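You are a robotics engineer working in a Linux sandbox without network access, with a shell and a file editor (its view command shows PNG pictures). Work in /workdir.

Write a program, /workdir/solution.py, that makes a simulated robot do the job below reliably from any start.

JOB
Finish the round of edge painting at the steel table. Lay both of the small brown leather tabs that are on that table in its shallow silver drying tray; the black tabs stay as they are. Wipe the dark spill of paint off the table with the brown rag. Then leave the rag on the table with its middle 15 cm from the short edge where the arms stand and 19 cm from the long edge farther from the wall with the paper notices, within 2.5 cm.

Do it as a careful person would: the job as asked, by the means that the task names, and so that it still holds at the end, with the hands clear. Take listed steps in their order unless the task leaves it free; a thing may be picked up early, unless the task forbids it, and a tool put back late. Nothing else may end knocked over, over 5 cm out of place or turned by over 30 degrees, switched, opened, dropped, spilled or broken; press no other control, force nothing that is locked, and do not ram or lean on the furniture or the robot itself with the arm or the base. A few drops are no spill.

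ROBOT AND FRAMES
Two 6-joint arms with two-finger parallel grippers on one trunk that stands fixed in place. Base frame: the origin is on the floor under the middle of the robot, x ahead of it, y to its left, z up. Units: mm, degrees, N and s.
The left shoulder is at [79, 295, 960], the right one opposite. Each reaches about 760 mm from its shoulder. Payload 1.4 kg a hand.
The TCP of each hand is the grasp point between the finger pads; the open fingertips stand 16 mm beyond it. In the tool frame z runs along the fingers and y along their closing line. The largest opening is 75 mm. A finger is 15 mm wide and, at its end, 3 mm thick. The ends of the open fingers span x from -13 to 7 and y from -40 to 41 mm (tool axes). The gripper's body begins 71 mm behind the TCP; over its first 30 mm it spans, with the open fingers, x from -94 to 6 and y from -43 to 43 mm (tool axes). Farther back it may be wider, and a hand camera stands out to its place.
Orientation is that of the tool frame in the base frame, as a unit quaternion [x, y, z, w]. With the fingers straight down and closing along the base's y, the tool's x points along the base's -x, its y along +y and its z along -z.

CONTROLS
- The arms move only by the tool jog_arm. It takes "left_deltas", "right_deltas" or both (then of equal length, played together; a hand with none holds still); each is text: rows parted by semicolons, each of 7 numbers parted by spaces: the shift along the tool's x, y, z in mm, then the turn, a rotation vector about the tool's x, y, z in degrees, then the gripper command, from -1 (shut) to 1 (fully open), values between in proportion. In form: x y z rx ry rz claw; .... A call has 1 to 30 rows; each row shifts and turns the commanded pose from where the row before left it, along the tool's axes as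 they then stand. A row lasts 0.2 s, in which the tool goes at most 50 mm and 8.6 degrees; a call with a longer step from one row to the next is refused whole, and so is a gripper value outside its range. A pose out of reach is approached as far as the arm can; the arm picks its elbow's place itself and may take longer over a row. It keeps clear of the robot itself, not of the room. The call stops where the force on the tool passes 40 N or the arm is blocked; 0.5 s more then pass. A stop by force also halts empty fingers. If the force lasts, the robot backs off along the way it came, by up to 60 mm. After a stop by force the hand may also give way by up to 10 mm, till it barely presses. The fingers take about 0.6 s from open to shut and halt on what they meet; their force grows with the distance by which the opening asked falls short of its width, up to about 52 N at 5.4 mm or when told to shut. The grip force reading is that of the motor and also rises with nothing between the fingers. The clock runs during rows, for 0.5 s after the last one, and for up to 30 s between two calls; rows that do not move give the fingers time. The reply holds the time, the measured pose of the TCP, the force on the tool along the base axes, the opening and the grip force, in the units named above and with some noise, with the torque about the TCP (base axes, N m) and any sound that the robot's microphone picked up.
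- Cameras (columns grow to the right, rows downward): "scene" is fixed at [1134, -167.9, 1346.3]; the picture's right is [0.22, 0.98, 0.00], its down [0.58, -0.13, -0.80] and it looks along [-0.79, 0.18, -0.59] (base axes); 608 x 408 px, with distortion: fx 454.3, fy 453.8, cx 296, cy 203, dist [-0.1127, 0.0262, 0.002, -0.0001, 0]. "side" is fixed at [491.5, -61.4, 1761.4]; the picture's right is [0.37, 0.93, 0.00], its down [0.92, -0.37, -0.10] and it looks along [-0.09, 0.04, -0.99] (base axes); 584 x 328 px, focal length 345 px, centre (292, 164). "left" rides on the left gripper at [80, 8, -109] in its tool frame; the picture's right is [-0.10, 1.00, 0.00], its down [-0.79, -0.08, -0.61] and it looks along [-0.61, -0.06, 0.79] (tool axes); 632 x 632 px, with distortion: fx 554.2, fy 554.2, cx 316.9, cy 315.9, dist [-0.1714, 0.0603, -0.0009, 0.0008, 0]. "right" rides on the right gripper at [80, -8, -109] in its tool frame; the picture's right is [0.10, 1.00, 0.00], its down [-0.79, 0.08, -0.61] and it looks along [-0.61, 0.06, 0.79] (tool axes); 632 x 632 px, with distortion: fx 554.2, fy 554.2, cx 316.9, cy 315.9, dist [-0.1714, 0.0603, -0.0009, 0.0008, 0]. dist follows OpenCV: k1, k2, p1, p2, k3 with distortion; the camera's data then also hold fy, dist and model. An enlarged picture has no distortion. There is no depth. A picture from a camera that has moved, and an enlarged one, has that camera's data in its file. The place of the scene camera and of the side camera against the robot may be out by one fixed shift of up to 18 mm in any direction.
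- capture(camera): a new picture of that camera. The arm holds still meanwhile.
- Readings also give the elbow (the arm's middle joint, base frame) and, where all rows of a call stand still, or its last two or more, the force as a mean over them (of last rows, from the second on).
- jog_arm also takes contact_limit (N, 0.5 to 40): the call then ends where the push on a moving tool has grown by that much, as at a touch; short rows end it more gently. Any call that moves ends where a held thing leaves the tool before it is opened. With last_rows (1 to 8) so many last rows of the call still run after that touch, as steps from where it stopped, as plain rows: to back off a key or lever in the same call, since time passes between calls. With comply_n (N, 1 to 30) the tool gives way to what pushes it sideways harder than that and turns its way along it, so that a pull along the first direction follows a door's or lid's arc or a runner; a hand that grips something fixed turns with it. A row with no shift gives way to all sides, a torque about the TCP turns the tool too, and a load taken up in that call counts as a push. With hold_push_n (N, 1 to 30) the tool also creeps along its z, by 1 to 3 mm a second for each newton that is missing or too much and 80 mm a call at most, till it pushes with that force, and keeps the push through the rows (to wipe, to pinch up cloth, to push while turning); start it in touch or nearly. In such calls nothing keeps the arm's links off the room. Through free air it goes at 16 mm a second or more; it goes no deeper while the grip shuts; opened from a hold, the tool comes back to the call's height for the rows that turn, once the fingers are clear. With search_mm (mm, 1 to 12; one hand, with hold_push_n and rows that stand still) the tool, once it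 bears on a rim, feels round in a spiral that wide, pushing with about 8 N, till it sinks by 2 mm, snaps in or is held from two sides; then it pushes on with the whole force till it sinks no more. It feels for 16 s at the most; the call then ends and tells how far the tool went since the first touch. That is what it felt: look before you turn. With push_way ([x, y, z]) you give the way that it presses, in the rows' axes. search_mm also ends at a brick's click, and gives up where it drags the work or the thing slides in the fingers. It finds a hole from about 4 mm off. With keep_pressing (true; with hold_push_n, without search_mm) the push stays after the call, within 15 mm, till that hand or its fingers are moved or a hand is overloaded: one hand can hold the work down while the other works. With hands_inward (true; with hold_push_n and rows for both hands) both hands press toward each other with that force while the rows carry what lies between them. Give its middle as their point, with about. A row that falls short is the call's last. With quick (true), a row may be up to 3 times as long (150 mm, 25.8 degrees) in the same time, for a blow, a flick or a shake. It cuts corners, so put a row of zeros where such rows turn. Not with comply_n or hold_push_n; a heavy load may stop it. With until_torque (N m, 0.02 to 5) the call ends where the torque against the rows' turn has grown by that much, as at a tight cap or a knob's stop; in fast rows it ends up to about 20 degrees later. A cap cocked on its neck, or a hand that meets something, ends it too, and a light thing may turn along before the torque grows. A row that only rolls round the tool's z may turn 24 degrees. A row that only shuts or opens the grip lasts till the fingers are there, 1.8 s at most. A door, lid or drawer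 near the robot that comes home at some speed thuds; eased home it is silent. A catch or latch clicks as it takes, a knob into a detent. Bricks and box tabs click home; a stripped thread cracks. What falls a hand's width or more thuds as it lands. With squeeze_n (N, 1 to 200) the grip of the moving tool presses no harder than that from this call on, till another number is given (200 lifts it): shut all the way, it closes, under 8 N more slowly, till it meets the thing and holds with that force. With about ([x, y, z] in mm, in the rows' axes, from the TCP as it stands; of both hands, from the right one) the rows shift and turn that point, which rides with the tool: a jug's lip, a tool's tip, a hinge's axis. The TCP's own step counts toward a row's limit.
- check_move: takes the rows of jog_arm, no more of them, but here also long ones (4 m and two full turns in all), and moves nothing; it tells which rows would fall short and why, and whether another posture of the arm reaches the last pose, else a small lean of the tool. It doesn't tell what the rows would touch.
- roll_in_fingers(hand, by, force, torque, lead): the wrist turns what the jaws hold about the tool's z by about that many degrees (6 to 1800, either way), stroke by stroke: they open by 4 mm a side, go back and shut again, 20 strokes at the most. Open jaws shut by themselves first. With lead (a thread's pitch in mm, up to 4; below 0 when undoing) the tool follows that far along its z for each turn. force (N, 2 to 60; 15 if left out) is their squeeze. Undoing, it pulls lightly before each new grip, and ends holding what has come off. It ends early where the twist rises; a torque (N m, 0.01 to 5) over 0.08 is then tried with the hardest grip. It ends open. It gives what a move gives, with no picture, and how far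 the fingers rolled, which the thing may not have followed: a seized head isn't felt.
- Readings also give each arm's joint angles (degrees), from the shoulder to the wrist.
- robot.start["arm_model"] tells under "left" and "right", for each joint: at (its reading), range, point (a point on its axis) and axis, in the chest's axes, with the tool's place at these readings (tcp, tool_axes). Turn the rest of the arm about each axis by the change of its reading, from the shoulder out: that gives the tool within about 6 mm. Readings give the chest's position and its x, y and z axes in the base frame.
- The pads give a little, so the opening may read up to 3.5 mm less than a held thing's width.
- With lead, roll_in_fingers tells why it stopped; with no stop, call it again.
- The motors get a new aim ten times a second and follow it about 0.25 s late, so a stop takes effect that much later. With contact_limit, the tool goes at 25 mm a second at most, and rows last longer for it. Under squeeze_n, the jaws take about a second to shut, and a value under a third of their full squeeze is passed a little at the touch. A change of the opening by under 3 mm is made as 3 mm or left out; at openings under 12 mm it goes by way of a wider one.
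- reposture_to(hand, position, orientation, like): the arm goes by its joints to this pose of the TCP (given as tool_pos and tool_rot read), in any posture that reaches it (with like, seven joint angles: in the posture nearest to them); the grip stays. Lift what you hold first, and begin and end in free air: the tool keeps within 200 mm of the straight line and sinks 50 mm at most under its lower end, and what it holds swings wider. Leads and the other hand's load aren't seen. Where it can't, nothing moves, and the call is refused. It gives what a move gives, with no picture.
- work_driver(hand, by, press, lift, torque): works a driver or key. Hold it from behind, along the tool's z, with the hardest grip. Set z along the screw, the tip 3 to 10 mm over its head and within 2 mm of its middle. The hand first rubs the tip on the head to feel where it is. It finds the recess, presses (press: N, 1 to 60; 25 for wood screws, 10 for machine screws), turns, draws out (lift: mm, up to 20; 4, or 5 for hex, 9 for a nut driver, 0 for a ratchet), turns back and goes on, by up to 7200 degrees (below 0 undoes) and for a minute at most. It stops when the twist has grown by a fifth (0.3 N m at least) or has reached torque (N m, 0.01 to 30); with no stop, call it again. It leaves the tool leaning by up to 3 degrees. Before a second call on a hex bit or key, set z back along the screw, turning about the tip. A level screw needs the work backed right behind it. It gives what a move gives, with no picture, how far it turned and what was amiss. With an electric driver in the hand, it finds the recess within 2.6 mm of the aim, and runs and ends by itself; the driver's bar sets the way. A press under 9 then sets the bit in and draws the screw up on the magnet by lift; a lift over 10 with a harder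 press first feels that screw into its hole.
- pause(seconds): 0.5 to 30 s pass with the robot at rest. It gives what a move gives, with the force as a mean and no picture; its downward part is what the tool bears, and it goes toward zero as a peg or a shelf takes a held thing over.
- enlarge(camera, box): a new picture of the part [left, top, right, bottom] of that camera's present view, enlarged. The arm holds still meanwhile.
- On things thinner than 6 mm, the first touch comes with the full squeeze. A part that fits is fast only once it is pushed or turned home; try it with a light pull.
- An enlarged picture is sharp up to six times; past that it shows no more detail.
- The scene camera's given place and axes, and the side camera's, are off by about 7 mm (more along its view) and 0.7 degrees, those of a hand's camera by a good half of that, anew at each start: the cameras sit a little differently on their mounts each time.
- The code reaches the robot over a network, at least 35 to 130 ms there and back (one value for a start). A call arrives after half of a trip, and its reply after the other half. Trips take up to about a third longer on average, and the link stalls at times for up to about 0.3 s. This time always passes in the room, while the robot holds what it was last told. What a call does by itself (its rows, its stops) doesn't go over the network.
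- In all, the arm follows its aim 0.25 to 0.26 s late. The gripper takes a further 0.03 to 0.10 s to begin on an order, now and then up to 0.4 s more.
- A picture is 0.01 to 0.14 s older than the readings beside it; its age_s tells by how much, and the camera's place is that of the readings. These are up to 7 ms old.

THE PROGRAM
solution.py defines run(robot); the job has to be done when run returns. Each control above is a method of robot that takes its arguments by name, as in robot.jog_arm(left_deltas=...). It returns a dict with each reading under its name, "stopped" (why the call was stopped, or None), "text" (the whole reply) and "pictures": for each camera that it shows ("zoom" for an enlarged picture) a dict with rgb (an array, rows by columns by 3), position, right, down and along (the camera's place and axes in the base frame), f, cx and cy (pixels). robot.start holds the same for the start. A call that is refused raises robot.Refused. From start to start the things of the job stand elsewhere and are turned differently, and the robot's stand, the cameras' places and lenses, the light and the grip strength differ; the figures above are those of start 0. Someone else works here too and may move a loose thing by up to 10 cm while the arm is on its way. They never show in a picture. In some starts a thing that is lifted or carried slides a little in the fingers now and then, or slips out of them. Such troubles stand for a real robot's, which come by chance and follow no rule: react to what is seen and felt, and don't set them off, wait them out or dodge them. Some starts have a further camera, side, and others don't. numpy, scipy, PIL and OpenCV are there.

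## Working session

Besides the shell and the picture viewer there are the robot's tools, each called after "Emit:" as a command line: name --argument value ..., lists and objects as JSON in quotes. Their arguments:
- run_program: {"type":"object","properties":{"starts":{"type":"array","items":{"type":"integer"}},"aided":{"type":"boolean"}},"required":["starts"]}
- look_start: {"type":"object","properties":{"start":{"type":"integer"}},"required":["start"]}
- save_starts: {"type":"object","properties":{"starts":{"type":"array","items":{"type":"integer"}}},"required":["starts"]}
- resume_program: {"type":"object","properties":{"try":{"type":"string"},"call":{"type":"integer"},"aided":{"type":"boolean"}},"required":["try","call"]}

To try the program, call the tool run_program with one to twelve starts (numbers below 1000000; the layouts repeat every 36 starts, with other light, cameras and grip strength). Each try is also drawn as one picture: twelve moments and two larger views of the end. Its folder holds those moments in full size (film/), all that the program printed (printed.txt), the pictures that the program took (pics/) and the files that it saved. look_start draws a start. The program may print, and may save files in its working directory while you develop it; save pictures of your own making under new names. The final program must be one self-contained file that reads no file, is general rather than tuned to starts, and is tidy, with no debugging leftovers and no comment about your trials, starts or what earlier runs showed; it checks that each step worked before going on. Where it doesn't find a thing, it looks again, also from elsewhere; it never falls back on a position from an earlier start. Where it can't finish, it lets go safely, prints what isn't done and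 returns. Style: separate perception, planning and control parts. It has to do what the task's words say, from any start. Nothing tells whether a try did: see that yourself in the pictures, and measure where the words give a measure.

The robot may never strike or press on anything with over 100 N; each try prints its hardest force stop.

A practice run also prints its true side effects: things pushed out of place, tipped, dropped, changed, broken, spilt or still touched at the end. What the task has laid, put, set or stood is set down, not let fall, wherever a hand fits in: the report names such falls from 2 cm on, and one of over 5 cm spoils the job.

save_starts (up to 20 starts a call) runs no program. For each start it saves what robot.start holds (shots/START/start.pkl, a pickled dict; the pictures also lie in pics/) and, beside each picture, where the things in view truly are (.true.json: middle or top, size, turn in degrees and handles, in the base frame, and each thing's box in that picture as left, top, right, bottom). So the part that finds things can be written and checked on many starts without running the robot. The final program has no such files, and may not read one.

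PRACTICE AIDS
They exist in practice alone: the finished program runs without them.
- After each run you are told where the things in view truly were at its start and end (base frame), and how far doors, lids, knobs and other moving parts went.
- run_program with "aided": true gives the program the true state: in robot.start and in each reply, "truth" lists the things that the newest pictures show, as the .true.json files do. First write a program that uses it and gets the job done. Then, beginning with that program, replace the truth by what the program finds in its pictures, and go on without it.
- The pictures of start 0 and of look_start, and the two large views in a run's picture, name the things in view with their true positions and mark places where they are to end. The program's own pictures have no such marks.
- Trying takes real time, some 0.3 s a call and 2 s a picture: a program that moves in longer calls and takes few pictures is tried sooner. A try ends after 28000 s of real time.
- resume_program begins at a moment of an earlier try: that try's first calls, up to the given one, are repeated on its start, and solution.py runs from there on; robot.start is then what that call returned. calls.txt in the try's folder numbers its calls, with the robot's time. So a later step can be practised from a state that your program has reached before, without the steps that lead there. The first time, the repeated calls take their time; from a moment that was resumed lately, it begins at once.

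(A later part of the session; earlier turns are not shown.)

Emit:
run_program --starts '[7,10,12,1,5,0]'

```text
start 7: the program ran to its end; ended at 625 s after 790 calls; force stops 0; side effects: tab was pushed out of place; tab was pushed out of place; tab was pushed out of place; tab was pushed out of place; tab was pushed out of place; tab was pushed out of place; picture: runs/027_start7/film.png
truly, at the start (base frame, mm): leather tab middle [372.0, -35.0, 751.0], turned 171.0 degrees; drying tray middle [600.0, -195.0, 758.0], turned 0.0 degrees; leather tab middle [422.0, 35.0, 751.0], turned -90.0 degrees; wiping rag middle [436.0, 193.0, 760.0], its own corners [[357.0, 237.0, 759.0], [362.0, 141.0, 762.0], [510.0, 120.0, 757.0], [502.0, 213.0, 760.0]], 39% lying open; steel table top [930.0, 130.0, 750.0], turned -90.0 degrees; pink box roller middle [358.0, -174.0, 794.0], turned to 0.0 degrees (shut 0.0, open 360.0); leather tab middle [347.0, 64.0, 751.0], turned -66.0 degrees; leather tab middle [499.0, 126.0, 751.0], turned -45.0 degrees; leather tab middle [324.0, 57.0, 751.0], turned -88.0 degrees; leather tab middle [439.0, 77.0, 751.0], turned -40.0 degrees; leather tab middle [370.0, 53.0, 751.0], turned -68.0 degrees; edge paint box middle [360.0, -144.0, 788.0], turned -95.0 degrees; leather tab middle [447.0, 64.0, 753.0], turned -79.0 degrees; leather tab middle [470.0, 75.0, 752.0], turned 75.0 degrees; leather tab middle [482.0, 80.0, 754.0], turned 33.0 degrees; leather tab middle [519.0, 92.0, 758.0], turned 1.0 degrees
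truly, at the end (base frame, mm): leather tab middle [462.0, -95.0, 759.0], turned -174.0 degrees; drying tray middle [598.0, -199.0, 758.0], turned 0.0 degrees; leather tab middle [563.0, -194.0, 753.0], turned -170.0 degrees; wiping rag middle [438.0, 330.0, 760.0], its own corners [[356.0, 371.0, 759.0], [369.0, 271.0, 761.0], [519.0, 266.0, 763.0], [503.0, 355.0, 759.0]], 40% lying open; steel table top [930.0, 130.0, 750.0], turned -90.0 degrees; pink box roller middle [360.0, -172.0, 794.0], turned to 0.1 degrees (shut 0.0, open 360.0); edge paint box middle [364.0, -142.0, 788.0], turned -97.0 degrees; round bamboo stand middle [375.0, -149.0, 759.0], turned -90.0 degrees; pink paint box flap middle [369.0, -101.0, 807.0], turned to -0.0 degrees (shut 0.0, open 115.0); leather tab middle [347.0, 64.0, 751.0], turned -66.0 degrees; leather tab middle [324.0, 57.0, 751.0], turned -88.0 degrees; leather tab middle [370.0, 53.0, 751.0], turned -68.0 degrees; leather tab middle [499.0, 125.0, 751.0], turned -44.0 degrees; leather tab middle [468.0, -106.0, 752.0], turned 13.0 degrees; leather tab middle [455.0, -93.0, 758.0], turned 3.0 degrees; leather tab middle [439.0, 77.0, 751.0], turned -40.0 degrees
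truly, parts that move: pink box roller turns from 0 (shut) to 360 (open) degrees: 0 at the start, 0 to 0.1 on the way, 0.1 at the end; pink paint box flap turns from 0 (shut) to 115 (open) degrees: -0 at the start, -0 to -0 on the way, -0 at the end
Tabs: the tab slipped out of the fingers.
Tabs: the right arm was stopped in row 6 (right hand): the held thing left the tool; the commanded pose is now the measured one.
Tabs: a brown tab lies where the hand does not get at it.
Tabs: a brown tab lies where the hand does not get at it.
Tabs: no further brown tab was found.
Tabs: a brown tab lies where the hand does not get at it.
Tabs: no further brown tab was found.
Tabs: a brown tab lies where the hand does not get at it.
Tabs: the tab is not to be seen where it was.
Tabs: a brown tab lies where the hand does not get at it.
Tabs: a brown tab lies where the hand does not get at it.
Tabs: no further brown tab was found.
Not done: not both brown tabs are in the tray.
t 625.4 calls 790

start 10: the program ran to its end; ended at 350 s after 360 calls; force stops 0; side effects: leather tab was let fall 5 cm into its place; picture: runs/027_start10/film.png
truly, at the start (base frame, mm): leather tab middle [424.0, -24.0, 751.0], turned 59.0 degrees; drying tray middle [650.0, -195.0, 758.0], turned 0.0 degrees; leather tab middle [457.0, 43.0, 751.0], turned 166.0 degrees; wiping rag middle [486.0, 193.0, 760.0], its own corners [[407.0, 237.0, 759.0], [412.0, 141.0, 762.0], [560.0, 120.0, 757.0], [552.0, 213.0, 760.0]], 39% lying open; steel table top [980.0, 130.0, 750.0], turned -90.0 degrees; pink box roller middle [408.0, -174.0, 794.0], turned to 0.0 degrees (shut 0.0, open 360.0); leather tab middle [374.0, 57.0, 751.0], turned -88.0 degrees; leather tab middle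 [397.0, 64.0, 751.0], turned -66.0 degrees; leather tab middle [420.0, 53.0, 751.0], turned -68.0 degrees; edge paint box middle [410.0, -144.0, 788.0], turned -95.0 degrees; leather tab middle [489.0, 77.0, 751.0], turned -40.0 degrees; round bamboo stand middle [424.0, -149.0, 759.0], turned -90.0 degrees; leather tab middle [497.0, 64.0, 753.0], turned -79.0 degrees; pink paint box flap middle [414.0, -102.0, 807.0], turned to -0.0 degrees (shut 0.0, open 115.0); leather tab middle [549.0, 126.0, 751.0], turned -45.0 degrees; leather tab middle [520.0, 75.0, 752.0], turned 75.0 degrees
truly, at the end (base frame, mm): leather tab middle [589.0, -159.0, 753.0], turned -3.0 degrees; drying tray middle [647.0, -194.0, 758.0], turned 0.0 degrees; leather tab middle [618.0, -199.0, 753.0], turned 11.0 degrees; wiping rag middle [495.0, 329.0, 760.0], its own corners [[421.0, 377.0, 759.0], [421.0, 277.0, 760.0], [567.0, 257.0, 765.0], [563.0, 348.0, 759.0]], 40% lying open; steel table top [980.0, 130.0, 750.0], turned -90.0 degrees; pink box roller middle [408.0, -174.0, 794.0], turned to 0.0 degrees (shut 0.0, open 360.0); edge paint box middle [410.0, -144.0, 788.0], turned -95.0 degrees; round bamboo stand middle [424.0, -149.0, 759.0], turned -90.0 degrees; pink paint box flap middle [414.0, -102.0, 807.0], turned to -0.0 degrees (shut 0.0, open 115.0); leather tab middle [374.0, 57.0, 751.0], turned -88.0 degrees; leather tab middle [397.0, 64.0, 751.0], turned -66.0 degrees
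truly, parts that move: pink box roller turns from 0 (shut) to 360 (open) degrees: 0 at the start, 0 to 0 on the way, 0 at the end; pink paint box flap turns from 0 (shut) to 115 (open) degrees: -0 at the start, -0 to -0 on the way, -0 at the end
Tabs: the tab slipped out of the fingers.
Tabs: the tab slipped out of the fingers.
Done.
t 349.6 calls 360

start 12: the program ran to its end; ended at 488 s after 633 calls; force stops 0; side effects: none; picture: runs/027_start12/film.png
truly, at the start (base frame, mm): leather tab middle [442.0, -135.0, 751.0], turned -90.0 degrees; drying tray middle [650.0, -295.0, 758.0], turned 0.0 degrees; leather tab middle [466.0, -58.0, 751.0], turned 145.0 degrees; wiping rag middle [486.0, 93.0, 760.0], its own corners [[407.0, 137.0, 759.0], [412.0, 41.0, 762.0], [560.0, 20.0, 757.0], [552.0, 113.0, 760.0]], 39% lying open; steel table top [980.0, 30.0, 750.0], turned -90.0 degrees; pink paint box flap middle [414.0, -202.0, 807.0], turned to -0.0 degrees (shut 0.0, open 115.0); leather tab middle [390.0, -118.0, 751.0], turned -58.0 degrees; leather tab middle [374.0, -43.0, 751.0], turned -88.0 degrees; edge paint box middle [410.0, -244.0, 788.0], turned -95.0 degrees; leather tab middle [396.0, -36.0, 751.0], turned -66.0 degrees; pink box roller middle [408.0, -274.0, 794.0], turned to 0.0 degrees (shut 0.0, open 360.0); leather tab middle [420.0, -47.0, 751.0], turned -68.0 degrees; leather tab middle [469.0, -146.0, 754.0], turned -45.0 degrees; leather tab middle [482.0, -126.0, 759.0], turned 2.0 degrees; leather tab middle [473.0, -132.0, 753.0], turned -13.0 degrees; leather tab middle [476.0, -102.0, 754.0], turned 37.0 degrees
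truly, at the end (base frame, mm): leather tab middle [587.0, -295.0, 755.0], turned -174.0 degrees; drying tray middle [644.0, -296.0, 758.0], turned 0.0 degrees; leather tab middle [577.0, -301.0, 753.0], turned 179.0 degrees; wiping rag middle [495.0, 225.0, 760.0], its own corners [[420.0, 269.0, 759.0], [423.0, 168.0, 757.0], [569.0, 156.0, 765.0], [562.0, 247.0, 759.0]], 40% lying open; steel table top [980.0, 30.0, 750.0], turned -90.0 degrees; pink box roller middle [408.0, -274.0, 794.0], turned to 0.0 degrees (shut 0.0, open 360.0); edge paint box middle [410.0, -244.0, 788.0], turned -95.0 degrees; pink paint box flap middle [414.0, -202.0, 807.0], turned to -0.0 degrees (shut 0.0, open 115.0); round bamboo stand middle [424.0, -249.0, 759.0], turned -90.0 degrees; leather tab middle [390.0, -118.0, 751.0], turned -58.0 degrees; leather tab middle [494.0, -187.0, 755.0], turned -35.0 degrees; leather tab middle [475.0, -168.0, 755.0], turned -63.0 degrees; leather tab middle [510.0, -194.0, 761.0], turned 11.0 degrees; leather tab middle [489.0, -173.0, 752.0], turned 10.0 degrees; leather tab middle [520.0, -203.0, 753.0], turned 18.0 degrees; leather tab middle [523.0, -196.0, 759.0], turned -12.0 degrees
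truly, parts that move: pink paint box flap turns from 0 (shut) to 115 (open) degrees: -0 at the start, -0 to -0 on the way, -0 at the end; pink box roller turns from 0 (shut) to 360 (open) degrees: 0 at the start, 0 to 0 on the way, 0 at the end
Tabs: no further brown tab was found.
Tabs: no further brown tab was found.
Tabs: no further brown tab was found.
Not done: not both brown tabs are in the tray.
t 488.3 calls 633

start 1: the program ran to its end; ended at 360 s after 333 calls; force stops 0; side effects: none; picture: runs/027_start1/film.png
truly, at the start (base frame, mm): leather tab middle [373.0, -80.0, 751.0], turned -57.0 degrees; drying tray middle [600.0, -245.0, 758.0], turned 0.0 degrees; leather tab middle [422.0, -15.0, 751.0], turned -90.0 degrees; wiping rag middle [436.0, 143.0, 760.0], its own corners [[357.0, 187.0, 759.0], [362.0, 91.0, 762.0], [510.0, 70.0, 757.0], [502.0, 163.0, 760.0]], 39% lying open; steel table top [930.0, 80.0, 750.0], turned -90.0 degrees; pink paint box flap middle [364.0, -152.0, 807.0], turned to -0.0 degrees (shut 0.0, open 115.0); edge paint box middle [360.0, -194.0, 788.0], turned -95.0 degrees; leather tab middle [340.0, -68.0, 751.0], turned -58.0 degrees; pink box roller middle [358.0, -224.0, 794.0], turned to 0.0 degrees (shut 0.0, open 360.0); leather tab middle [324.0, 7.0, 751.0], turned -88.0 degrees; leather tab middle [347.0, 14.0, 751.0], turned -66.0 degrees; leather tab middle [370.0, 3.0, 751.0], turned -68.0 degrees; round bamboo stand middle [374.0, -199.0, 759.0], turned -90.0 degrees; leather tab middle [419.0, -96.0, 754.0], turned -45.0 degrees; leather tab middle [423.0, -82.0, 753.0], turned -13.0 degrees; leather tab middle [432.0, -76.0, 759.0], turned 2.0 degrees
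truly, at the end (base frame, mm): leather tab middle [616.0, -244.0, 753.0], turned -176.0 degrees; drying tray middle [599.0, -242.0, 758.0], turned 0.0 degrees; leather tab middle [564.0, -242.0, 753.0], turned -172.0 degrees; wiping rag middle [444.0, 276.0, 762.0], its own corners [[366.0, 318.0, 759.0], [373.0, 218.0, 756.0], [523.0, 216.0, 755.0], [509.0, 299.0, 759.0]], 38% lying open; steel table top [930.0, 80.0, 750.0], turned -90.0 degrees; pink box roller middle [358.0, -224.0, 794.0], turned to 0.0 degrees (shut 0.0, open 360.0); edge paint box middle [360.0, -194.0, 788.0], turned -95.0 degrees; round bamboo stand middle [374.0, -199.0, 759.0], turned -90.0 degrees; pink paint box flap middle [364.0, -152.0, 807.0], turned to -0.0 degrees (shut 0.0, open 115.0); leather tab middle [444.0, -136.0, 755.0], turned -35.0 degrees; leather tab middle [460.0, -144.0, 761.0], turned 11.0 degrees; leather tab middle [470.0, -153.0, 753.0], turned 18.0 degrees; leather tab middle [484.0, -164.0, 753.0], turned -30.0 degrees; leather tab middle [425.0, -118.0, 755.0], turned -63.0 degrees; leather tab middle [473.0, -146.0, 759.0], turned -12.0 degrees; leather tab middle [439.0, -123.0, 752.0], turned 10.0 degrees
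truly, parts that move: pink paint box flap turns from 0 (shut) to 115 (open) degrees: -0 at the start, -0 to -0 on the way, -0 at the end; pink box roller turns from 0 (shut) to 360 (open) degrees: 0 at the start, 0 to 0 on the way, 0 at the end
Tabs: the tab did not come up with the hand.
Done.
t 360.1 calls 333

start 5: the program ran to its end; ended at 897 s after 986 calls; force stops 0; side effects: brown tab on the floor; tab was pushed out of place; tab was pushed out of place; tab was pushed out of place; tab was pushed out of place; tab was pushed out of place; picture: runs/027_start5/film.png
truly, at the start (base frame, mm): leather tab middle [367.0, -85.0, 751.0], turned -106.0 degrees; drying tray middle [600.0, -245.0, 758.0], turned 0.0 degrees; leather tab middle [422.0, -15.0, 751.0], turned -90.0 degrees; wiping rag middle [436.0, 143.0, 760.0], its own corners [[357.0, 187.0, 759.0], [362.0, 91.0, 762.0], [510.0, 70.0, 757.0], [502.0, 163.0, 760.0]], 39% lying open; steel table top [930.0, 80.0, 750.0], turned -90.0 degrees; pink paint box flap middle [364.0, -152.0, 807.0], turned to -0.0 degrees (shut 0.0, open 115.0); leather tab middle [340.0, -68.0, 751.0], turned -58.0 degrees; edge paint box middle [360.0, -194.0, 788.0], turned -95.0 degrees; pink box roller middle [358.0, -224.0, 794.0], turned to 0.0 degrees (shut 0.0, open 360.0); leather tab middle [324.0, 7.0, 751.0], turned -88.0 degrees; leather tab middle [346.0, 14.0, 751.0], turned -66.0 degrees; leather tab middle [370.0, 3.0, 751.0], turned -68.0 degrees; round bamboo stand middle [374.0, -198.0, 759.0], turned -90.0 degrees; leather tab middle [419.0, -96.0, 754.0], turned -45.0 degrees; leather tab middle [423.0, -82.0, 753.0], turned -13.0 degrees; leather tab middle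 [432.0, -75.0, 759.0], turned 2.0 degrees
truly, at the end (base frame, mm): drying tray middle [600.0, -242.0, 758.0], turned -1.0 degrees; leather tab middle [486.0, -135.0, 755.0], turned -152.0 degrees; wiping rag middle [447.0, 274.0, 760.0], its own corners [[374.0, 322.0, 759.0], [371.0, 223.0, 761.0], [517.0, 201.0, 760.0], [513.0, 293.0, 759.0]], 40% lying open; steel table top [930.0, 80.0, 750.0], turned -90.0 degrees; pink box roller middle [358.0, -224.0, 794.0], turned to 0.0 degrees (shut 0.0, open 360.0); edge paint box middle [360.0, -194.0, 788.0], turned -95.0 degrees; round bamboo stand middle [374.0, -199.0, 759.0], turned -90.0 degrees; pink paint box flap middle [364.0, -152.0, 807.0], turned to -0.0 degrees (shut 0.0, open 115.0); leather tab middle [473.0, -173.0, 751.0], turned -10.0 degrees; leather tab middle [488.0, -181.0, 753.0], turned -9.0 degrees; leather tab middle [447.0, -137.0, 758.0], turned -16.0 degrees; leather tab middle [465.0, -150.0, 758.0], turned -31.0 degrees; leather tab middle [415.0, -117.0, 752.0], turned -41.0 degrees; leather tab middle [463.0, -142.0, 756.0], turned -108.0 degrees; leather tab middle [474.0, -139.0, 755.0], turned -135.0 degrees; leather tab middle [428.0, -101.0, 758.0], turned 4.0 degrees
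truly, parts that move: pink paint box flap turns from 0 (shut) to 115 (open) degrees: -0 at the start, -0 to -0 on the way, -0 at the end; pink box roller turns from 0 (shut) to 360 (open) degrees: 0 at the start, 0 to 0 on the way, 0 at the end
Tabs: the tab slipped out of the fingers.
Tabs: the fingers missed the tab.
Tabs: the tab did not come up with the hand.
Tabs: the fingers missed the tab.
Tabs: the fingers missed the tab.
Tabs: the tab slipped out of the fingers.
Tabs: the right arm was stopped in row 9 (right hand): the held thing left the tool; the commanded pose is now the measured one.
Tabs: no further brown tab was found.
Tabs: no further brown tab was found.
Tabs: no further brown tab was found.
Not done: not both brown tabs are in the tray.
t 897.2 calls 986

start 0: the program ran to its end; ended at 297 s after 263 calls; force stops 0; side effects: none; picture: runs/027_start0/film.png
truly, at the start (base frame, mm): leather tab middle [392.0, -85.0, 751.0], turned -90.0 degrees; drying tray middle [600.0, -245.0, 758.0], turned 0.0 degrees; leather tab middle [410.0, -10.0, 751.0], turned 156.0 degrees; wiping rag middle [436.0, 143.0, 760.0], its own corners [[357.0, 187.0, 759.0], [362.0, 91.0, 762.0], [510.0, 70.0, 757.0], [502.0, 163.0, 760.0]], 39% lying open; pink paint box flap middle [364.0, -152.0, 807.0], turned to -0.0 degrees (shut 0.0, open 115.0); edge paint box middle [360.0, -194.0, 788.0], turned -95.0 degrees; pink box roller middle [358.0, -224.0, 794.0], turned to 0.0 degrees (shut 0.0, open 360.0); leather tab middle [340.0, -68.0, 751.0], turned -58.0 degrees; leather tab middle [324.0, 7.0, 751.0], turned -88.0 degrees; leather tab middle [347.0, 14.0, 751.0], turned -66.0 degrees; round bamboo stand middle [374.0,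 -199.0, 759.0], turned -90.0 degrees; leather tab middle [370.0, 3.0, 751.0], turned -68.0 degrees; leather tab middle [419.0, -96.0, 754.0], turned -45.0 degrees; leather tab middle [425.0, -118.0, 755.0], turned -63.0 degrees; leather tab middle [423.0, -82.0, 753.0], turned -13.0 degrees; leather tab middle [432.0, -76.0, 759.0], turned 2.0 degrees
truly, at the end (base frame, mm): leather tab middle [604.0, -245.0, 753.0], turned -177.0 degrees; drying tray middle [605.0, -234.0, 758.0], turned 0.0 degrees; leather tab middle [565.0, -229.0, 753.0], turned -172.0 degrees; wiping rag middle [450.0, 272.0, 760.0], its own corners [[376.0, 320.0, 759.0], [376.0, 219.0, 759.0], [521.0, 201.0, 763.0], [517.0, 293.0, 759.0]], 41% lying open; steel table top [930.0, 80.0, 750.0], turned -90.0 degrees; pink box roller middle [358.0, -224.0, 794.0], turned to 0.0 degrees (shut 0.0, open 360.0); edge paint box middle [360.0, -194.0, 788.0], turned -95.0 degrees; round bamboo stand middle [374.0, -199.0, 759.0], turned -90.0 degrees; pink paint box flap middle [364.0, -152.0, 807.0], turned to -0.0 degrees (shut 0.0, open 115.0); leather tab middle [444.0, -138.0, 755.0], turned -33.0 degrees; leather tab middle [460.0, -144.0, 761.0], turned 11.0 degrees; leather tab middle [470.0, -153.0, 753.0], turned 18.0 degrees; leather tab middle [424.0, -119.0, 755.0], turned -61.0 degrees; leather tab middle [484.0, -164.0, 753.0], turned -29.0 degrees; leather tab middle [473.0, -146.0, 759.0], turned -12.0 degrees; leather tab middle [468.0, -135.0, 757.0], turned -88.0 degrees
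truly, parts that move: pink paint box flap turns from 0 (shut) to 115 (open) degrees: -0 at the start, -0 to -0 on the way, -0 at the end; pink box roller turns from 0 (shut) to 360 (open) degrees: 0 at the start, 0 to 0 on the way, 0 at the end
Done.
t 297.0 calls 263
```

```bash
cd /workdir; cut -c1-210 runs/027_start7/trace.txt | head -90
```

```text
[  2    1.8] find_tray -> Flat([ 615. -181.  766.] yaw 0 tilt [0. 0.])
[  5    8.4] travel True right tip [ 573.5 -190.4  822.5] lag [ 2.4 -0.   6.5] gap 45.0 lean 19
[  6    8.4] measure_camera_offset -> [ 5.6  1.1 -4.3]
[  7    8.4] find_tray -> Flat([ 603.5 -191.7  766. ] yaw 3 tilt [0. 0.])
[  7    8.4] tabs_in_tray [] box (array([ 391.4, -123.4,  750. ]), 17955)
[ 10   12.8] travel True right tip [351.3 -26.8 934.3] lag [-0.5 -0.3  2.4] gap 75.0 lean 0
[ 13   14.6] travel True right tip [372.7 -30.3 838.5] lag [-1.1  1.3  2.2] gap 75.0 lean 0
[ 15   14.6] fit_tab -> Flat([374.  -32.4 755.6] yaw -5 tilt [-0.4 -0.5])
[ 17   14.6] fit_tab -> Flat([373.3 -33.2 755.7] yaw -5 tilt [0.2 0.1])
[ 19   17.6] travel True right tip [ 366.9 -137.8  955. ] lag [ 0.4 -1.1 -7. ] gap 75.0 lean 1
[ 20   17.6] measure_box (array([ 370.2, -125.1,  750. ]), 12284)
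[ 21   17.6] choose_pinch Pinch(yaw 0 spot [0. 0.] gap 22.0 m 2.1 lean 6)
[ 24   20.1] fit_tab -> Flat([370.6 -33.8 755.2] yaw -5 tilt [0.4 1.1])
[ 31   28.8] sink_to False right tip [371.6 -33.5 765.9] lag [0.5 1.4 4.8] gap 22.3 lean 6
[ 33   28.8] fit_tab -> Flat([370.1 -32.4 754.4] yaw -5 tilt [0.4 1.1])
[ 33   28.8] is_over False [ 0.1 -1.3 11.3] Pinch(yaw 0 spot [0. 0.] gap 22.0 m 0.0 lean 6)
[ 35   31.0] sink_to False right tip [372.3 -32.3 762.2] lag [1.6 1.3 5.2] gap 22.3 lean 6
[ 37   31.0] fit_tab -> Flat([369.8 -32.  754.3] yaw -5 tilt [0.4 1.1])
[ 37   31.0] is_over True [ 0.9 -0.5  7.7] Pinch(yaw 0 spot [0. 0.] gap 22.0 m 0.0 lean 6)
[ 44   38.2] sink_to True right tip [371.4 -31.4 751.6] lag [ 2.3  2.6 15.6] gap 22.4 lean 6
[ 46   42.2] set_gap None right tip [371.3 -33.8 751.5] lag [ 2.2  0.5 19.5] gap 14.8 lean 6
[ 47   44.0] set_gap None right tip [371.3 -33.5 751.4] lag [ 2.2  0.8 19.4] gap 15.2 lean 6
[ 49   46.3] is_brown_at -> True
[ 49   46.3] pick_up tip [365.6 -36.8 786.2] lag [-3.2 -3.4 -9.8] gap 15.2 lean 5
[ 57   49.9]    STOP stopped in row 9 (right hand): the held thing left the tool; the comma [495.7, -140.3, 808.1] []
[ 58   51.7] set_gap None right tip [ 499.1 -139.5  792.5] lag [0.  0.1 0. ] gap 0.0 lean 13
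[ 58   51.7] carry_over tip [ 499.1 -139.5  792.5] lag [0.  0.1 0. ] gap 0.0 lean 13
[ 59   53.5] set_gap None right tip [ 499.1 -139.5  792.5] lag [0.  0.1 0. ] gap 0.0 lean 13
[ 60   54.7] let_go None right tip [ 485.6 -144.6  831.5] lag [-2.3 -0.9 -7.8] gap 0.0 lean 12
[ 61   54.7] find_tray -> Flat([ 603.1 -190.9  766. ] yaw 3 tilt [0. 0.])
[ 62   54.7] tabs_in_tray [] box (array([ 378.8, -105.8,  750. ]), 9022)
[ 65   59.6] travel True right tip [ 445.6 -159.8  920.4] lag [ 0.8 -0.3 -6.5] gap 75.0 lean 5
[ 68   61.6] travel True right tip [470.1 -91.4 840.4] lag [3.  0.2 4.1] gap 75.0 lean 1
[ 70   61.6] fit_tab -> Flat([467.1 -93.2 765.9] yaw 10 tilt [-0.6  0.8])
[ 72   64.2] travel True right tip [ 358.1 -119.4  960.6] lag [ 3.3  1.  -1.4] gap 75.0 lean 0
[ 73   64.2] measure_box (array([ 372.1, -121.9,  750. ]), 11782)
[ 74   64.2] choose_pinch Pinch(yaw 0 spot [0. 0.] gap 22.0 m -0.1 lean 0)
[ 77   67.7] fit_tab -> Flat([467.6 -94.3 765.5] yaw 10 tilt [-0.7  0.8])
[ 88   80.5] sink_to False right tip [468.1 -94.  775.9] lag [0.5 1.  3.9] gap 21.1 lean 1
[ 90   80.5] fit_tab -> Flat([466.8 -93.1 764.8] yaw 10 tilt [-0.7  0.8])
[ 90   80.5] is_over False [ 1.2 -1.4 11.1] Pinch(yaw 0 spot [0. 0.] gap 22.0 m 0.0 lean 0)
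[ 95   86.0] sink_to False right tip [466.5 -93.2 772.1] lag [-0.6 -1.5  4.3] gap 21.1 lean 1
[ 97   86.0] fit_tab -> Flat([466.4 -91.8 764.9] yaw 10 tilt [-0.7  0.8])
[ 97   86.0] is_over False [-0.1 -1.6  7.1] Pinch(yaw 0 spot [0. 0.] gap 22.0 m 0.0 lean 0)
[102   91.3] sink_to False right tip [466.2 -91.4 768.7] lag [-0.4 -1.1  2.8] gap 21.1 lean 1
[104   91.3] fit_tab -> Flat([466.4 -91.4 764.9] yaw 10 tilt [-0.7  0.8])
[104   91.3] is_over True [-0.1 -0.   3.8] Pinch(yaw 0 spot [0. 0.] gap 22.0 m 0.0 lean 0)
[109   96.5] sink_to False right tip [466.7 -91.2 759.6] lag [ 0.8 -0.   7. ] gap 21.1 lean 1
[111   99.6] set_gap None right tip [466.5 -90.9 759.2] lag [0.6 0.3 6.6] gap 14.2 lean 1
[112  101.7]    STOP stopped in row 6 (right hand): the held thing left the tool; the comma [466.8, -90.0, 773.5] []
[112  101.7] set_gap TROUBLE the right arm was stopped in row 6 (right hand): the held thing left the tool; the commanded pose is now the measured one
[112  101.7] pick_up TROUBLE the right arm was stopped in row 6 (right hand): the held thing left the tool; the commanded pose is now the measured one
[113  103.4] set_gap None right tip [467.  -90.7 757.2] lag [ 0.  -0.5 -0.3] gap 5.4 lean 1
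[117  108.6] sink_to True right tip [468.3 -88.6 753.2] lag [ 2.2  2.5 22. ] gap 5.5 lean 1
[118  110.6] set_gap None right tip [468.6 -83.7 753.4] lag [ 2.4  7.1 22.2] gap 25.4 lean 2
[120  113.5] let_go None right tip [454.1 -94.2 833.7] lag [-0.7  2.7 -5.3] gap 25.4 lean 0
[121  113.5] find_tray -> Flat([ 605. -189.  766.] yaw 0 tilt [0. 0.])
[122  113.5] tabs_in_tray [] box (array([ 372.1, -121.9,  750. ]), 11782)
[125  118.3] travel True right tip [ 417.9 -118.8  921. ] lag [ 2.2  0.5 -5.9] gap 74.5 lean 6
[129  120.7] travel True right tip [403.5  24.9 839.3] lag [-1.1 -0.1  3.6] gap 74.5 lean 6
[131  120.7] fit_tab -> Flat([421.3  39.5 756.7] yaw -86 tilt [-0.4  0.7])
[133  123.6] travel True right tip [ 348.7 -134.3  960.5] lag [ 1.   1.5 -1.5] gap 74.5 lean 0
[134  123.6] measure_box (array([ 367.8, -126.9,  750. ]), 13048)
[137  123.6] choose_pinch Pinch(yaw 180 spot [-0. -0.] gap 22.0 m 2.7 lean 6)
[140  127.1] fit_tab -> Flat([422.1  42.  756.9] yaw -86 tilt [-0.1  0.2])
[148  136.8] sink_to False right tip [421.5  43.5 766.7] lag [ 0.3 -0.4  4.7] gap 20.5 lean 6
[150  136.8] fit_tab -> Flat([422.   42.9 756.2] yaw -86 tilt [-0.1  0.2])
[150  136.8] is_over True [-0.9  0.6 10.3] Pinch(yaw 180 spot [-0. -0.] gap 22.0 m 3.0 lean 6)
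[157  144.2] sink_to True right tip [423.4  45.7 754.1] lag [ 4.6  2.7 13.1] gap 20.5 lean 7
[159  148.2] set_gap None right tip [422.   45.2 753.8] lag [ 3.3  2.2 16.8] gap 14.5 lean 7
[160  150.0] set_gap None right tip [422.1  45.2 753.7] lag [ 3.4  2.2 16.7] gap 14.9 lean 7
[162  152.3] is_brown_at -> True
[162  152.3] pick_up tip [416.   38.7 784.3] lag [ -2.1  -3.8 -11.7] gap 14.9 lean 5
[170  158.0] carry_over tip [ 566.6 -190.3  792.8] lag [ 1.5 -1.3  2.7] gap 14.9 lean 13
[171  158.0] find_tray -> Flat([ 606. -190.  766.] yaw 3 tilt [0. 0.])
[172  160.4] set_gap None right tip [ 566.6 -190.3  792.8] lag [ 1.5 -1.3  2.7] gap 14.8 lean 13
[184  174.8] sink_to True right tip [ 569.  -189.4  752.3] lag [ 8.1  0.9 17.5] gap 14.8 lean 13
[185  176.8] set_gap None right tip [ 569.7 -188.2  752.6] lag [ 8.7  2.  17.7] gap 24.8 lean 14
[187  179.7] let_go None right tip [ 548.1 -192.1  827.9] lag [ -0.    0.9 -11.4] gap 24.8 lean 11
[188  179.7] find_tray -> Flat([ 601. -195.  766.] yaw 0 tilt [0. 0.])
[189  179.7] tabs_in_tray [array([-44.2,   0.2, -14. ])] box (array([ 378.9, -131.4,  750. ]), 17164)
[193  184.8] travel True right tip [ 496.3 -205.1  914.5] lag [ 3.8  1.2 -5.3] gap 75.0 lean 12
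[196  186.8] travel True right tip [ 457.5 -101.   838.4] lag [-0.5  0.4  2.1] gap 75.0 lean 1
[199  189.2] travel True right tip [ 457.7 -104.2  829.5] lag [-0.6 -2.1 -6.8] gap 75.0 lean 1
[201  189.2] fit_tab -> None
[203  193.1] travel True right tip [ 456.3 -100.1  828.7] lag [-1.4  0.8 -7.5] gap 75.0 lean 1
[207  195.3] travel True right tip [ 465.5 -157.1  917.7] lag [ 0.1  2.  -9.2] gap 75.0 lean 5
[210  197.3] travel True right tip [462.  -96.8 838.6] lag [-0.9  0.7  2.4] gap 75.0 lean 0
[212  197.3] fit_tab -> None
[214  199.9] travel True right tip [461.9 -98.8 828.9] lag [-1.3 -0.6 -7.4] gap 75.0 lean 1
```

```bash
cd /workdir; cut -c1-200 runs/027_start10/trace.txt | grep -v "travel\|drag_to" | head -120
```

```text
[  2    2.0] find_tray -> Flat([ 663. -189.  766.] yaw 0 tilt [0. 0.])
[  7    8.9] measure_camera_offset -> [ 1.5 -1.9 -4.4]
[  8    8.9] find_tray -> Flat([ 652.9 -190.5  766. ] yaw -3 tilt [0. 0.])
[  8    8.9] tabs_in_tray [] box (array([ 448.1, -130.5,  750. ]), 19256)
[ 16   15.5] fit_tab -> Flat([425.3 -23.6 756.4] yaw 58 tilt [-0.3  0.9])
[ 18   15.5] fit_tab -> Flat([424.8 -22.1 756.5] yaw 58 tilt [-0.3  0.2])
[ 22   18.5] measure_box (array([ 425. , -123.6,  750. ]), 11604)
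[ 23   18.5] choose_pinch Pinch(yaw 0 spot [0. 0.] gap 22.0 m 2.9 lean 0)
[ 26   20.9] fit_tab -> Flat([424.  -20.2 756.5] yaw 58 tilt [-0.4 -0.2])
[ 33   29.8] sink_to False right tip [424.4 -20.6 768.8] lag [1.7 3.1 8.3] gap 22.3 lean 1
[ 35   29.8] fit_tab -> Flat([424.  -20.3 755.9] yaw 58 tilt [-0.4 -0.2])
[ 35   29.8] is_over True [-0.2 -0.5 12.9] Pinch(yaw 0 spot [0. 0.] gap 22.0 m 3.0 lean 0)
[ 43   38.0] sink_to True right tip [424.  -20.2 753. ] lag [ 1.7  3.7 16.5] gap 22.3 lean 1
[ 45   41.3] set_gap None right tip [424.6 -20.4 752.8] lag [ 2.3  3.5 20.3] gap 14.8 lean 1
[ 46   43.1] set_gap None right tip [424.6 -20.2 752.9] lag [ 2.3  3.7 20.4] gap 14.8 lean 1
[ 48   45.5] is_brown_at -> True
[ 48   45.5] pick_up tip [420.  -25.1 787.1] lag [-1.7 -1.  -8.9] gap 14.8 lean 1
[ 62   50.1]    STOP stopped in row 14 (right hand): the held thing left the tool; the comm [606.8, -187.8, 811.0] []
[ 63   51.9] set_gap None right tip [ 613.3 -186.5  796.3] lag [-0.1  0.1 -0.2] gap 0.0 lean 25
[ 63   51.9] carry_over tip [ 613.3 -186.5  796.3] lag [-0.1  0.1 -0.2] gap 0.0 lean 25
[ 64   53.7] set_gap None right tip [ 613.3 -186.5  796.3] lag [-0.1  0.1 -0.2] gap 0.0 lean 25
[ 65   54.8] let_go None right tip [ 603.  -188.8  831.7] lag [ 0.5  0.  -8.8] gap 0.0 lean 25
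[ 66   54.8] find_tray -> Flat([ 661. -189.  766.] yaw 0 tilt [0. 0.])
[ 67   54.8] tabs_in_tray [array([-73.9,  30.1, -14. ])] box (array([ 438.9, -127.6,  750. ]), 18454)
[ 89   66.1] fit_tab -> Flat([458.2  47.2 757.1] yaw -16 tilt [-0.4 -0.4])
[ 94   70.0] measure_box (array([ 422.5, -124.8,  750. ]), 12374)
[100   70.0] choose_pinch Pinch(yaw 90 spot [-0.  0.] gap 37.0 m 0.4 lean 18)
[103   73.2] fit_tab -> Flat([455.4  48.8 756.7] yaw -16 tilt [0.3 0. ])
[110   82.1] sink_to False right tip [456.9  51.5 770. ] lag [1.  1.2 8.4] gap 36.4 lean 18
[112   82.1] fit_tab -> Flat([455.1  49.6 756.2] yaw -16 tilt [0.3 0. ])
[112   82.1] is_over True [-0.6 -0.8 12.9] Pinch(yaw 90 spot [ 0.2 -0. ] gap 36.5 m 1.0 lean 18)
[120   90.2] sink_to True right tip [455.2  51.6 755. ] lag [-3.4 -2.3 17.4] gap 36.0 lean 18
[122   94.6] set_gap None right tip [458.   53.3 755. ] lag [-0.6 -0.6 21.4] gap 30.2 lean 18
[123   96.4] set_gap None right tip [458.4  53.9 754.8] lag [-0.3  0.  21.2] gap 30.6 lean 18
[125   98.8] is_brown_at -> True
[125   98.8] pick_up tip [455.8  50.4 782.8] lag [ -2.9  -3.2 -13.1] gap 30.6 lean 17
[139  102.9]    STOP stopped in row 8 (right hand): the held thing left the tool; the comma [505.2, -33.4, 794.4] []
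[140  104.7] set_gap None right tip [510.1 -30.2 779.8] lag [-0.1  0.3  0.3] gap 0.0 lean 21
[140  104.7] carry_over tip [510.1 -30.2 779.8] lag [-0.1  0.3  0.3] gap 0.0 lean 21
[141  106.5] set_gap None right tip [510.2 -30.2 779.8] lag [0.  0.3 0.3] gap 0.0 lean 21
[143  108.6] let_go None right tip [498.4 -37.2 830.8] lag [-0.9 -0.1 -9.2] gap 0.0 lean 20
[144  108.6] find_tray -> Flat([ 659. -193.  766.] yaw 0 tilt [0. 0.])
[145  108.6] tabs_in_tray [array([-72. ,  34.1, -14. ])] box (array([ 438.5, -132.4,  750. ]), 19084)
[156  115.9] fit_tab -> Flat([489.    1.6 763.8] yaw -45 tilt [-2.4 -2.3])
[161  119.6] measure_box (array([ 422.8, -124.6,  750. ]), 12336)
[163  119.6] choose_pinch Pinch(yaw 180 spot [-0. -0.] gap 22.0 m -0.3 lean 0)
[166  123.9] fit_tab -> Flat([489.   -0.  765.4] yaw -45 tilt [-2.4 -2. ])
[186  156.9] sink_to False right tip [490.2   1.  771.8] lag [ 1.9 -0.8  3.5] gap 19.8 lean 4
[188  156.9] fit_tab -> Flat([488.4   1.  765.1] yaw -45 tilt [-2.4 -2. ])
[188  156.9] is_over False [-1.3 -1.6  6.6] Pinch(yaw 180 spot [-0. -0.] gap 22.0 m 0.0 lean 0)
[201  177.5] sink_to False right tip [488.1   1.1 765.2] lag [0.1 0.2 0.9] gap 19.8 lean 3
[203  177.5] fit_tab -> Flat([487.9   0.6 763.6] yaw -45 tilt [-2.4 -2. ])
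[203  177.5] is_over True [ 0.2 -0.6  1.6] Pinch(yaw 180 spot [-0. -0.] gap 22.0 m 0.0 lean 0)
[207  184.1] sink_to True right tip [489.9   1.2 761.9] lag [4.  2.9 9.8] gap 22.7 lean 4
[209  187.5] set_gap None right tip [492.1   2.1 761.8] lag [ 5.9  3.6 13.6] gap 14.8 lean 5
[210  189.2] set_gap None right tip [492.2   2.2 761.7] lag [ 6.   3.6 13.5] gap 15.1 lean 5
[212  191.2] is_brown_at -> True
[212  191.2] pick_up tip [481.6  -7.6 788.8] lag [-2.3 -3.8 -7.1] gap 15.1 lean 3
[226  197.0] carry_over tip [ 619.7 -197.4  796.4] lag [ 0.5 -4.3  6.3] gap 15.1 lean 25
[227  197.0] find_tray -> Flat([ 662. -188.  766.] yaw 0 tilt [0. 0.])
[228  199.4] set_gap None right tip [ 619.8 -197.4  796.4] lag [ 0.6 -4.3  6.3] gap 15.1 lean 25
[241  216.2] sink_to True right tip [ 623.7 -194.8  754.1] lag [ 7.8  0.1 19.6] gap 15.1 lean 26
[242  218.2] set_gap None right tip [ 625.7 -194.8  754.2] lag [ 9.6  0.1 19.6] gap 25.2 lean 27
[244  221.2] let_go None right tip [ 602.3 -199.9  834.5] lag [-0.8 -2.6 -5.9] gap 25.2 lean 24
[245  221.2] find_tray -> Flat([ 657. -189.  766.] yaw 0 tilt [0. 0.])
[246  221.2] tabs_in_tray [array([-43.7,  -9.3, -14. ]), array([-72.6,  30.9, -14. ])] box (array([ 437.7, -128.5,  750. ]), 18366)
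[248  227.8] find_rag -> Rag([489.2 191.1 762. ] 20348 True)
[252  230.5] measure_camera_offset -> None
[252  230.5] find_spill -> Spill([500.5 291.9 750. ] ev 1.00)
[255  232.3] find_spill -> Spill([490.  286.8 750. ] ev 0.71)
[260  233.9] measure_camera_offset -> [-4.5  0.4 -0.2]
[260  233.9] find_spill -> Spill([501.9 291.4 750. ] ev 1.00)
[263  235.7] find_spill -> Spill([501.5 295.4 750. ] ev 1.00)
[266  237.7] find_rag -> Rag([499.6 175.6 762. ] 19480 True)
[269  239.9] find_rag -> Rag([503.6 179.3 762. ] 12140 False)
[278  251.1] sink_to True left tip [497.1 174.5 757.5] lag [-1.1 -0.3 10.5] gap 59.8 lean 0
[279  252.8] set_gap None left tip [496.9 174.4 756.4] lag [-1.4 -0.4  9.4] gap 59.8 lean 0
[280  255.8] set_gap None left tip [497.6 173.7 755.7] lag [-0.7 -1.   8.7] gap 11.5 lean 0
[281  257.6] set_gap None left tip [497.8 174.  755.7] lag [-0.5 -0.7  8.7] gap 11.5 lean 0
[281  257.6] take_rag tip [497.8 174.  755.7] lag [-0.5 -0.7  8.7] gap 11.5 lean 0 rag [499.6 175.6 762. ]
[309  297.8] set_gap None left tip [501.  401.5 761.4] lag [ 0.6 -7.9  6.4] gap 60.5 lean 1
[312  301.8] let_go None left tip [477.4 404.5 829.7] lag [-2.3  0.4 -9.3] gap 60.5 lean 1
[315  303.4] stain_left -> 0.00475955
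[318  305.4] stain_left -> 0.0070843697
[322  308.2] find_rag -> Rag([509.1 412.2 762. ] 21656 True)
[322  308.2] rag_to_edges -> {180: np.float64(141.0), 90: np.float64(102.0)}
[322  308.2] shift_to_place -> [  9. -88.   0.]
[324  310.1] find_rag -> Rag([487.7 411.3 762. ] 21472 True)
[324  310.1] rag_to_edges -> {180: np.float64(133.5), 90: np.float64(99.0)}
[325  310.1] find_rag -> Rag([482.4 410.7 762. ] 18764 True)
[325  310.1] rag_to_edges -> {180: np.float64(133.5), 90: np.float64(102.0)}
[325  310.1] shift_to_place -> [ 14. -89.   0.]
[329  312.6] find_rag -> Rag([503.6 410.1 762. ] 20564 True)
[332  314.8] find_rag -> Rag([507.4 409.2 762. ] 11656 False)
[342  327.1] sink_to True left tip [505.9 411.8 758. ] lag [ 3.3  1.9 16. ] gap 60.1 lean 1
[343  329.0] set_gap None left tip [506.1 411.3 756.6] lag [ 3.5  1.4 14.6] gap 60.1 lean 1
[344  332.0] set_gap None left tip [506.7 411.4 755.3] lag [ 4.2  1.5 13.3] gap 11.2 lean 1
[345  333.8] set_gap None left tip [506.6 411.6 755.2] lag [ 4.1  1.7 13.2] gap 11.2 lean 1
[345  333.8] take_rag tip [506.6 411.6 755.2] lag [ 4.1  1.7 13.2] gap 11.2 lean 1 rag [503.6 410.1 762. ]
[349  340.0] set_gap None left tip [522.  327.5 756.7] lag [ 4.5 12.2  6.7] gap 59.8 lean 2
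[352  343.9] let_go None left tip [497.5 318.7 831.2] lag [-1.7  1.6 -7.8] gap 60.1 lean 1
[356  346.4] find_rag -> Rag([520.4 320.6 762. ] 21492 True)
[356  346.4] rag_to_edges -> {180: np.float64(153.0), 90: np.float64(184.5)}
[356  346.4] shift_to_place -> [-3.  -5.5  0. ]
[358  348.3] find_rag -> Rag([499.3 328.1 762. ] 21272 True)
[358  348.3] rag_to_edges -> {180: np.float64(147.0), 90: np.float64(183.0)}
[359  348.3] find_rag -> Rag([495.4 326.3 762. ] 19060 True)
[359  348.3] rag_to_edges -> {180: np.float64(145.5), 90: np.float64(186.0)}
[359  348.3] shift_to_place -> [ 1.5 -5.5  0. ]
```

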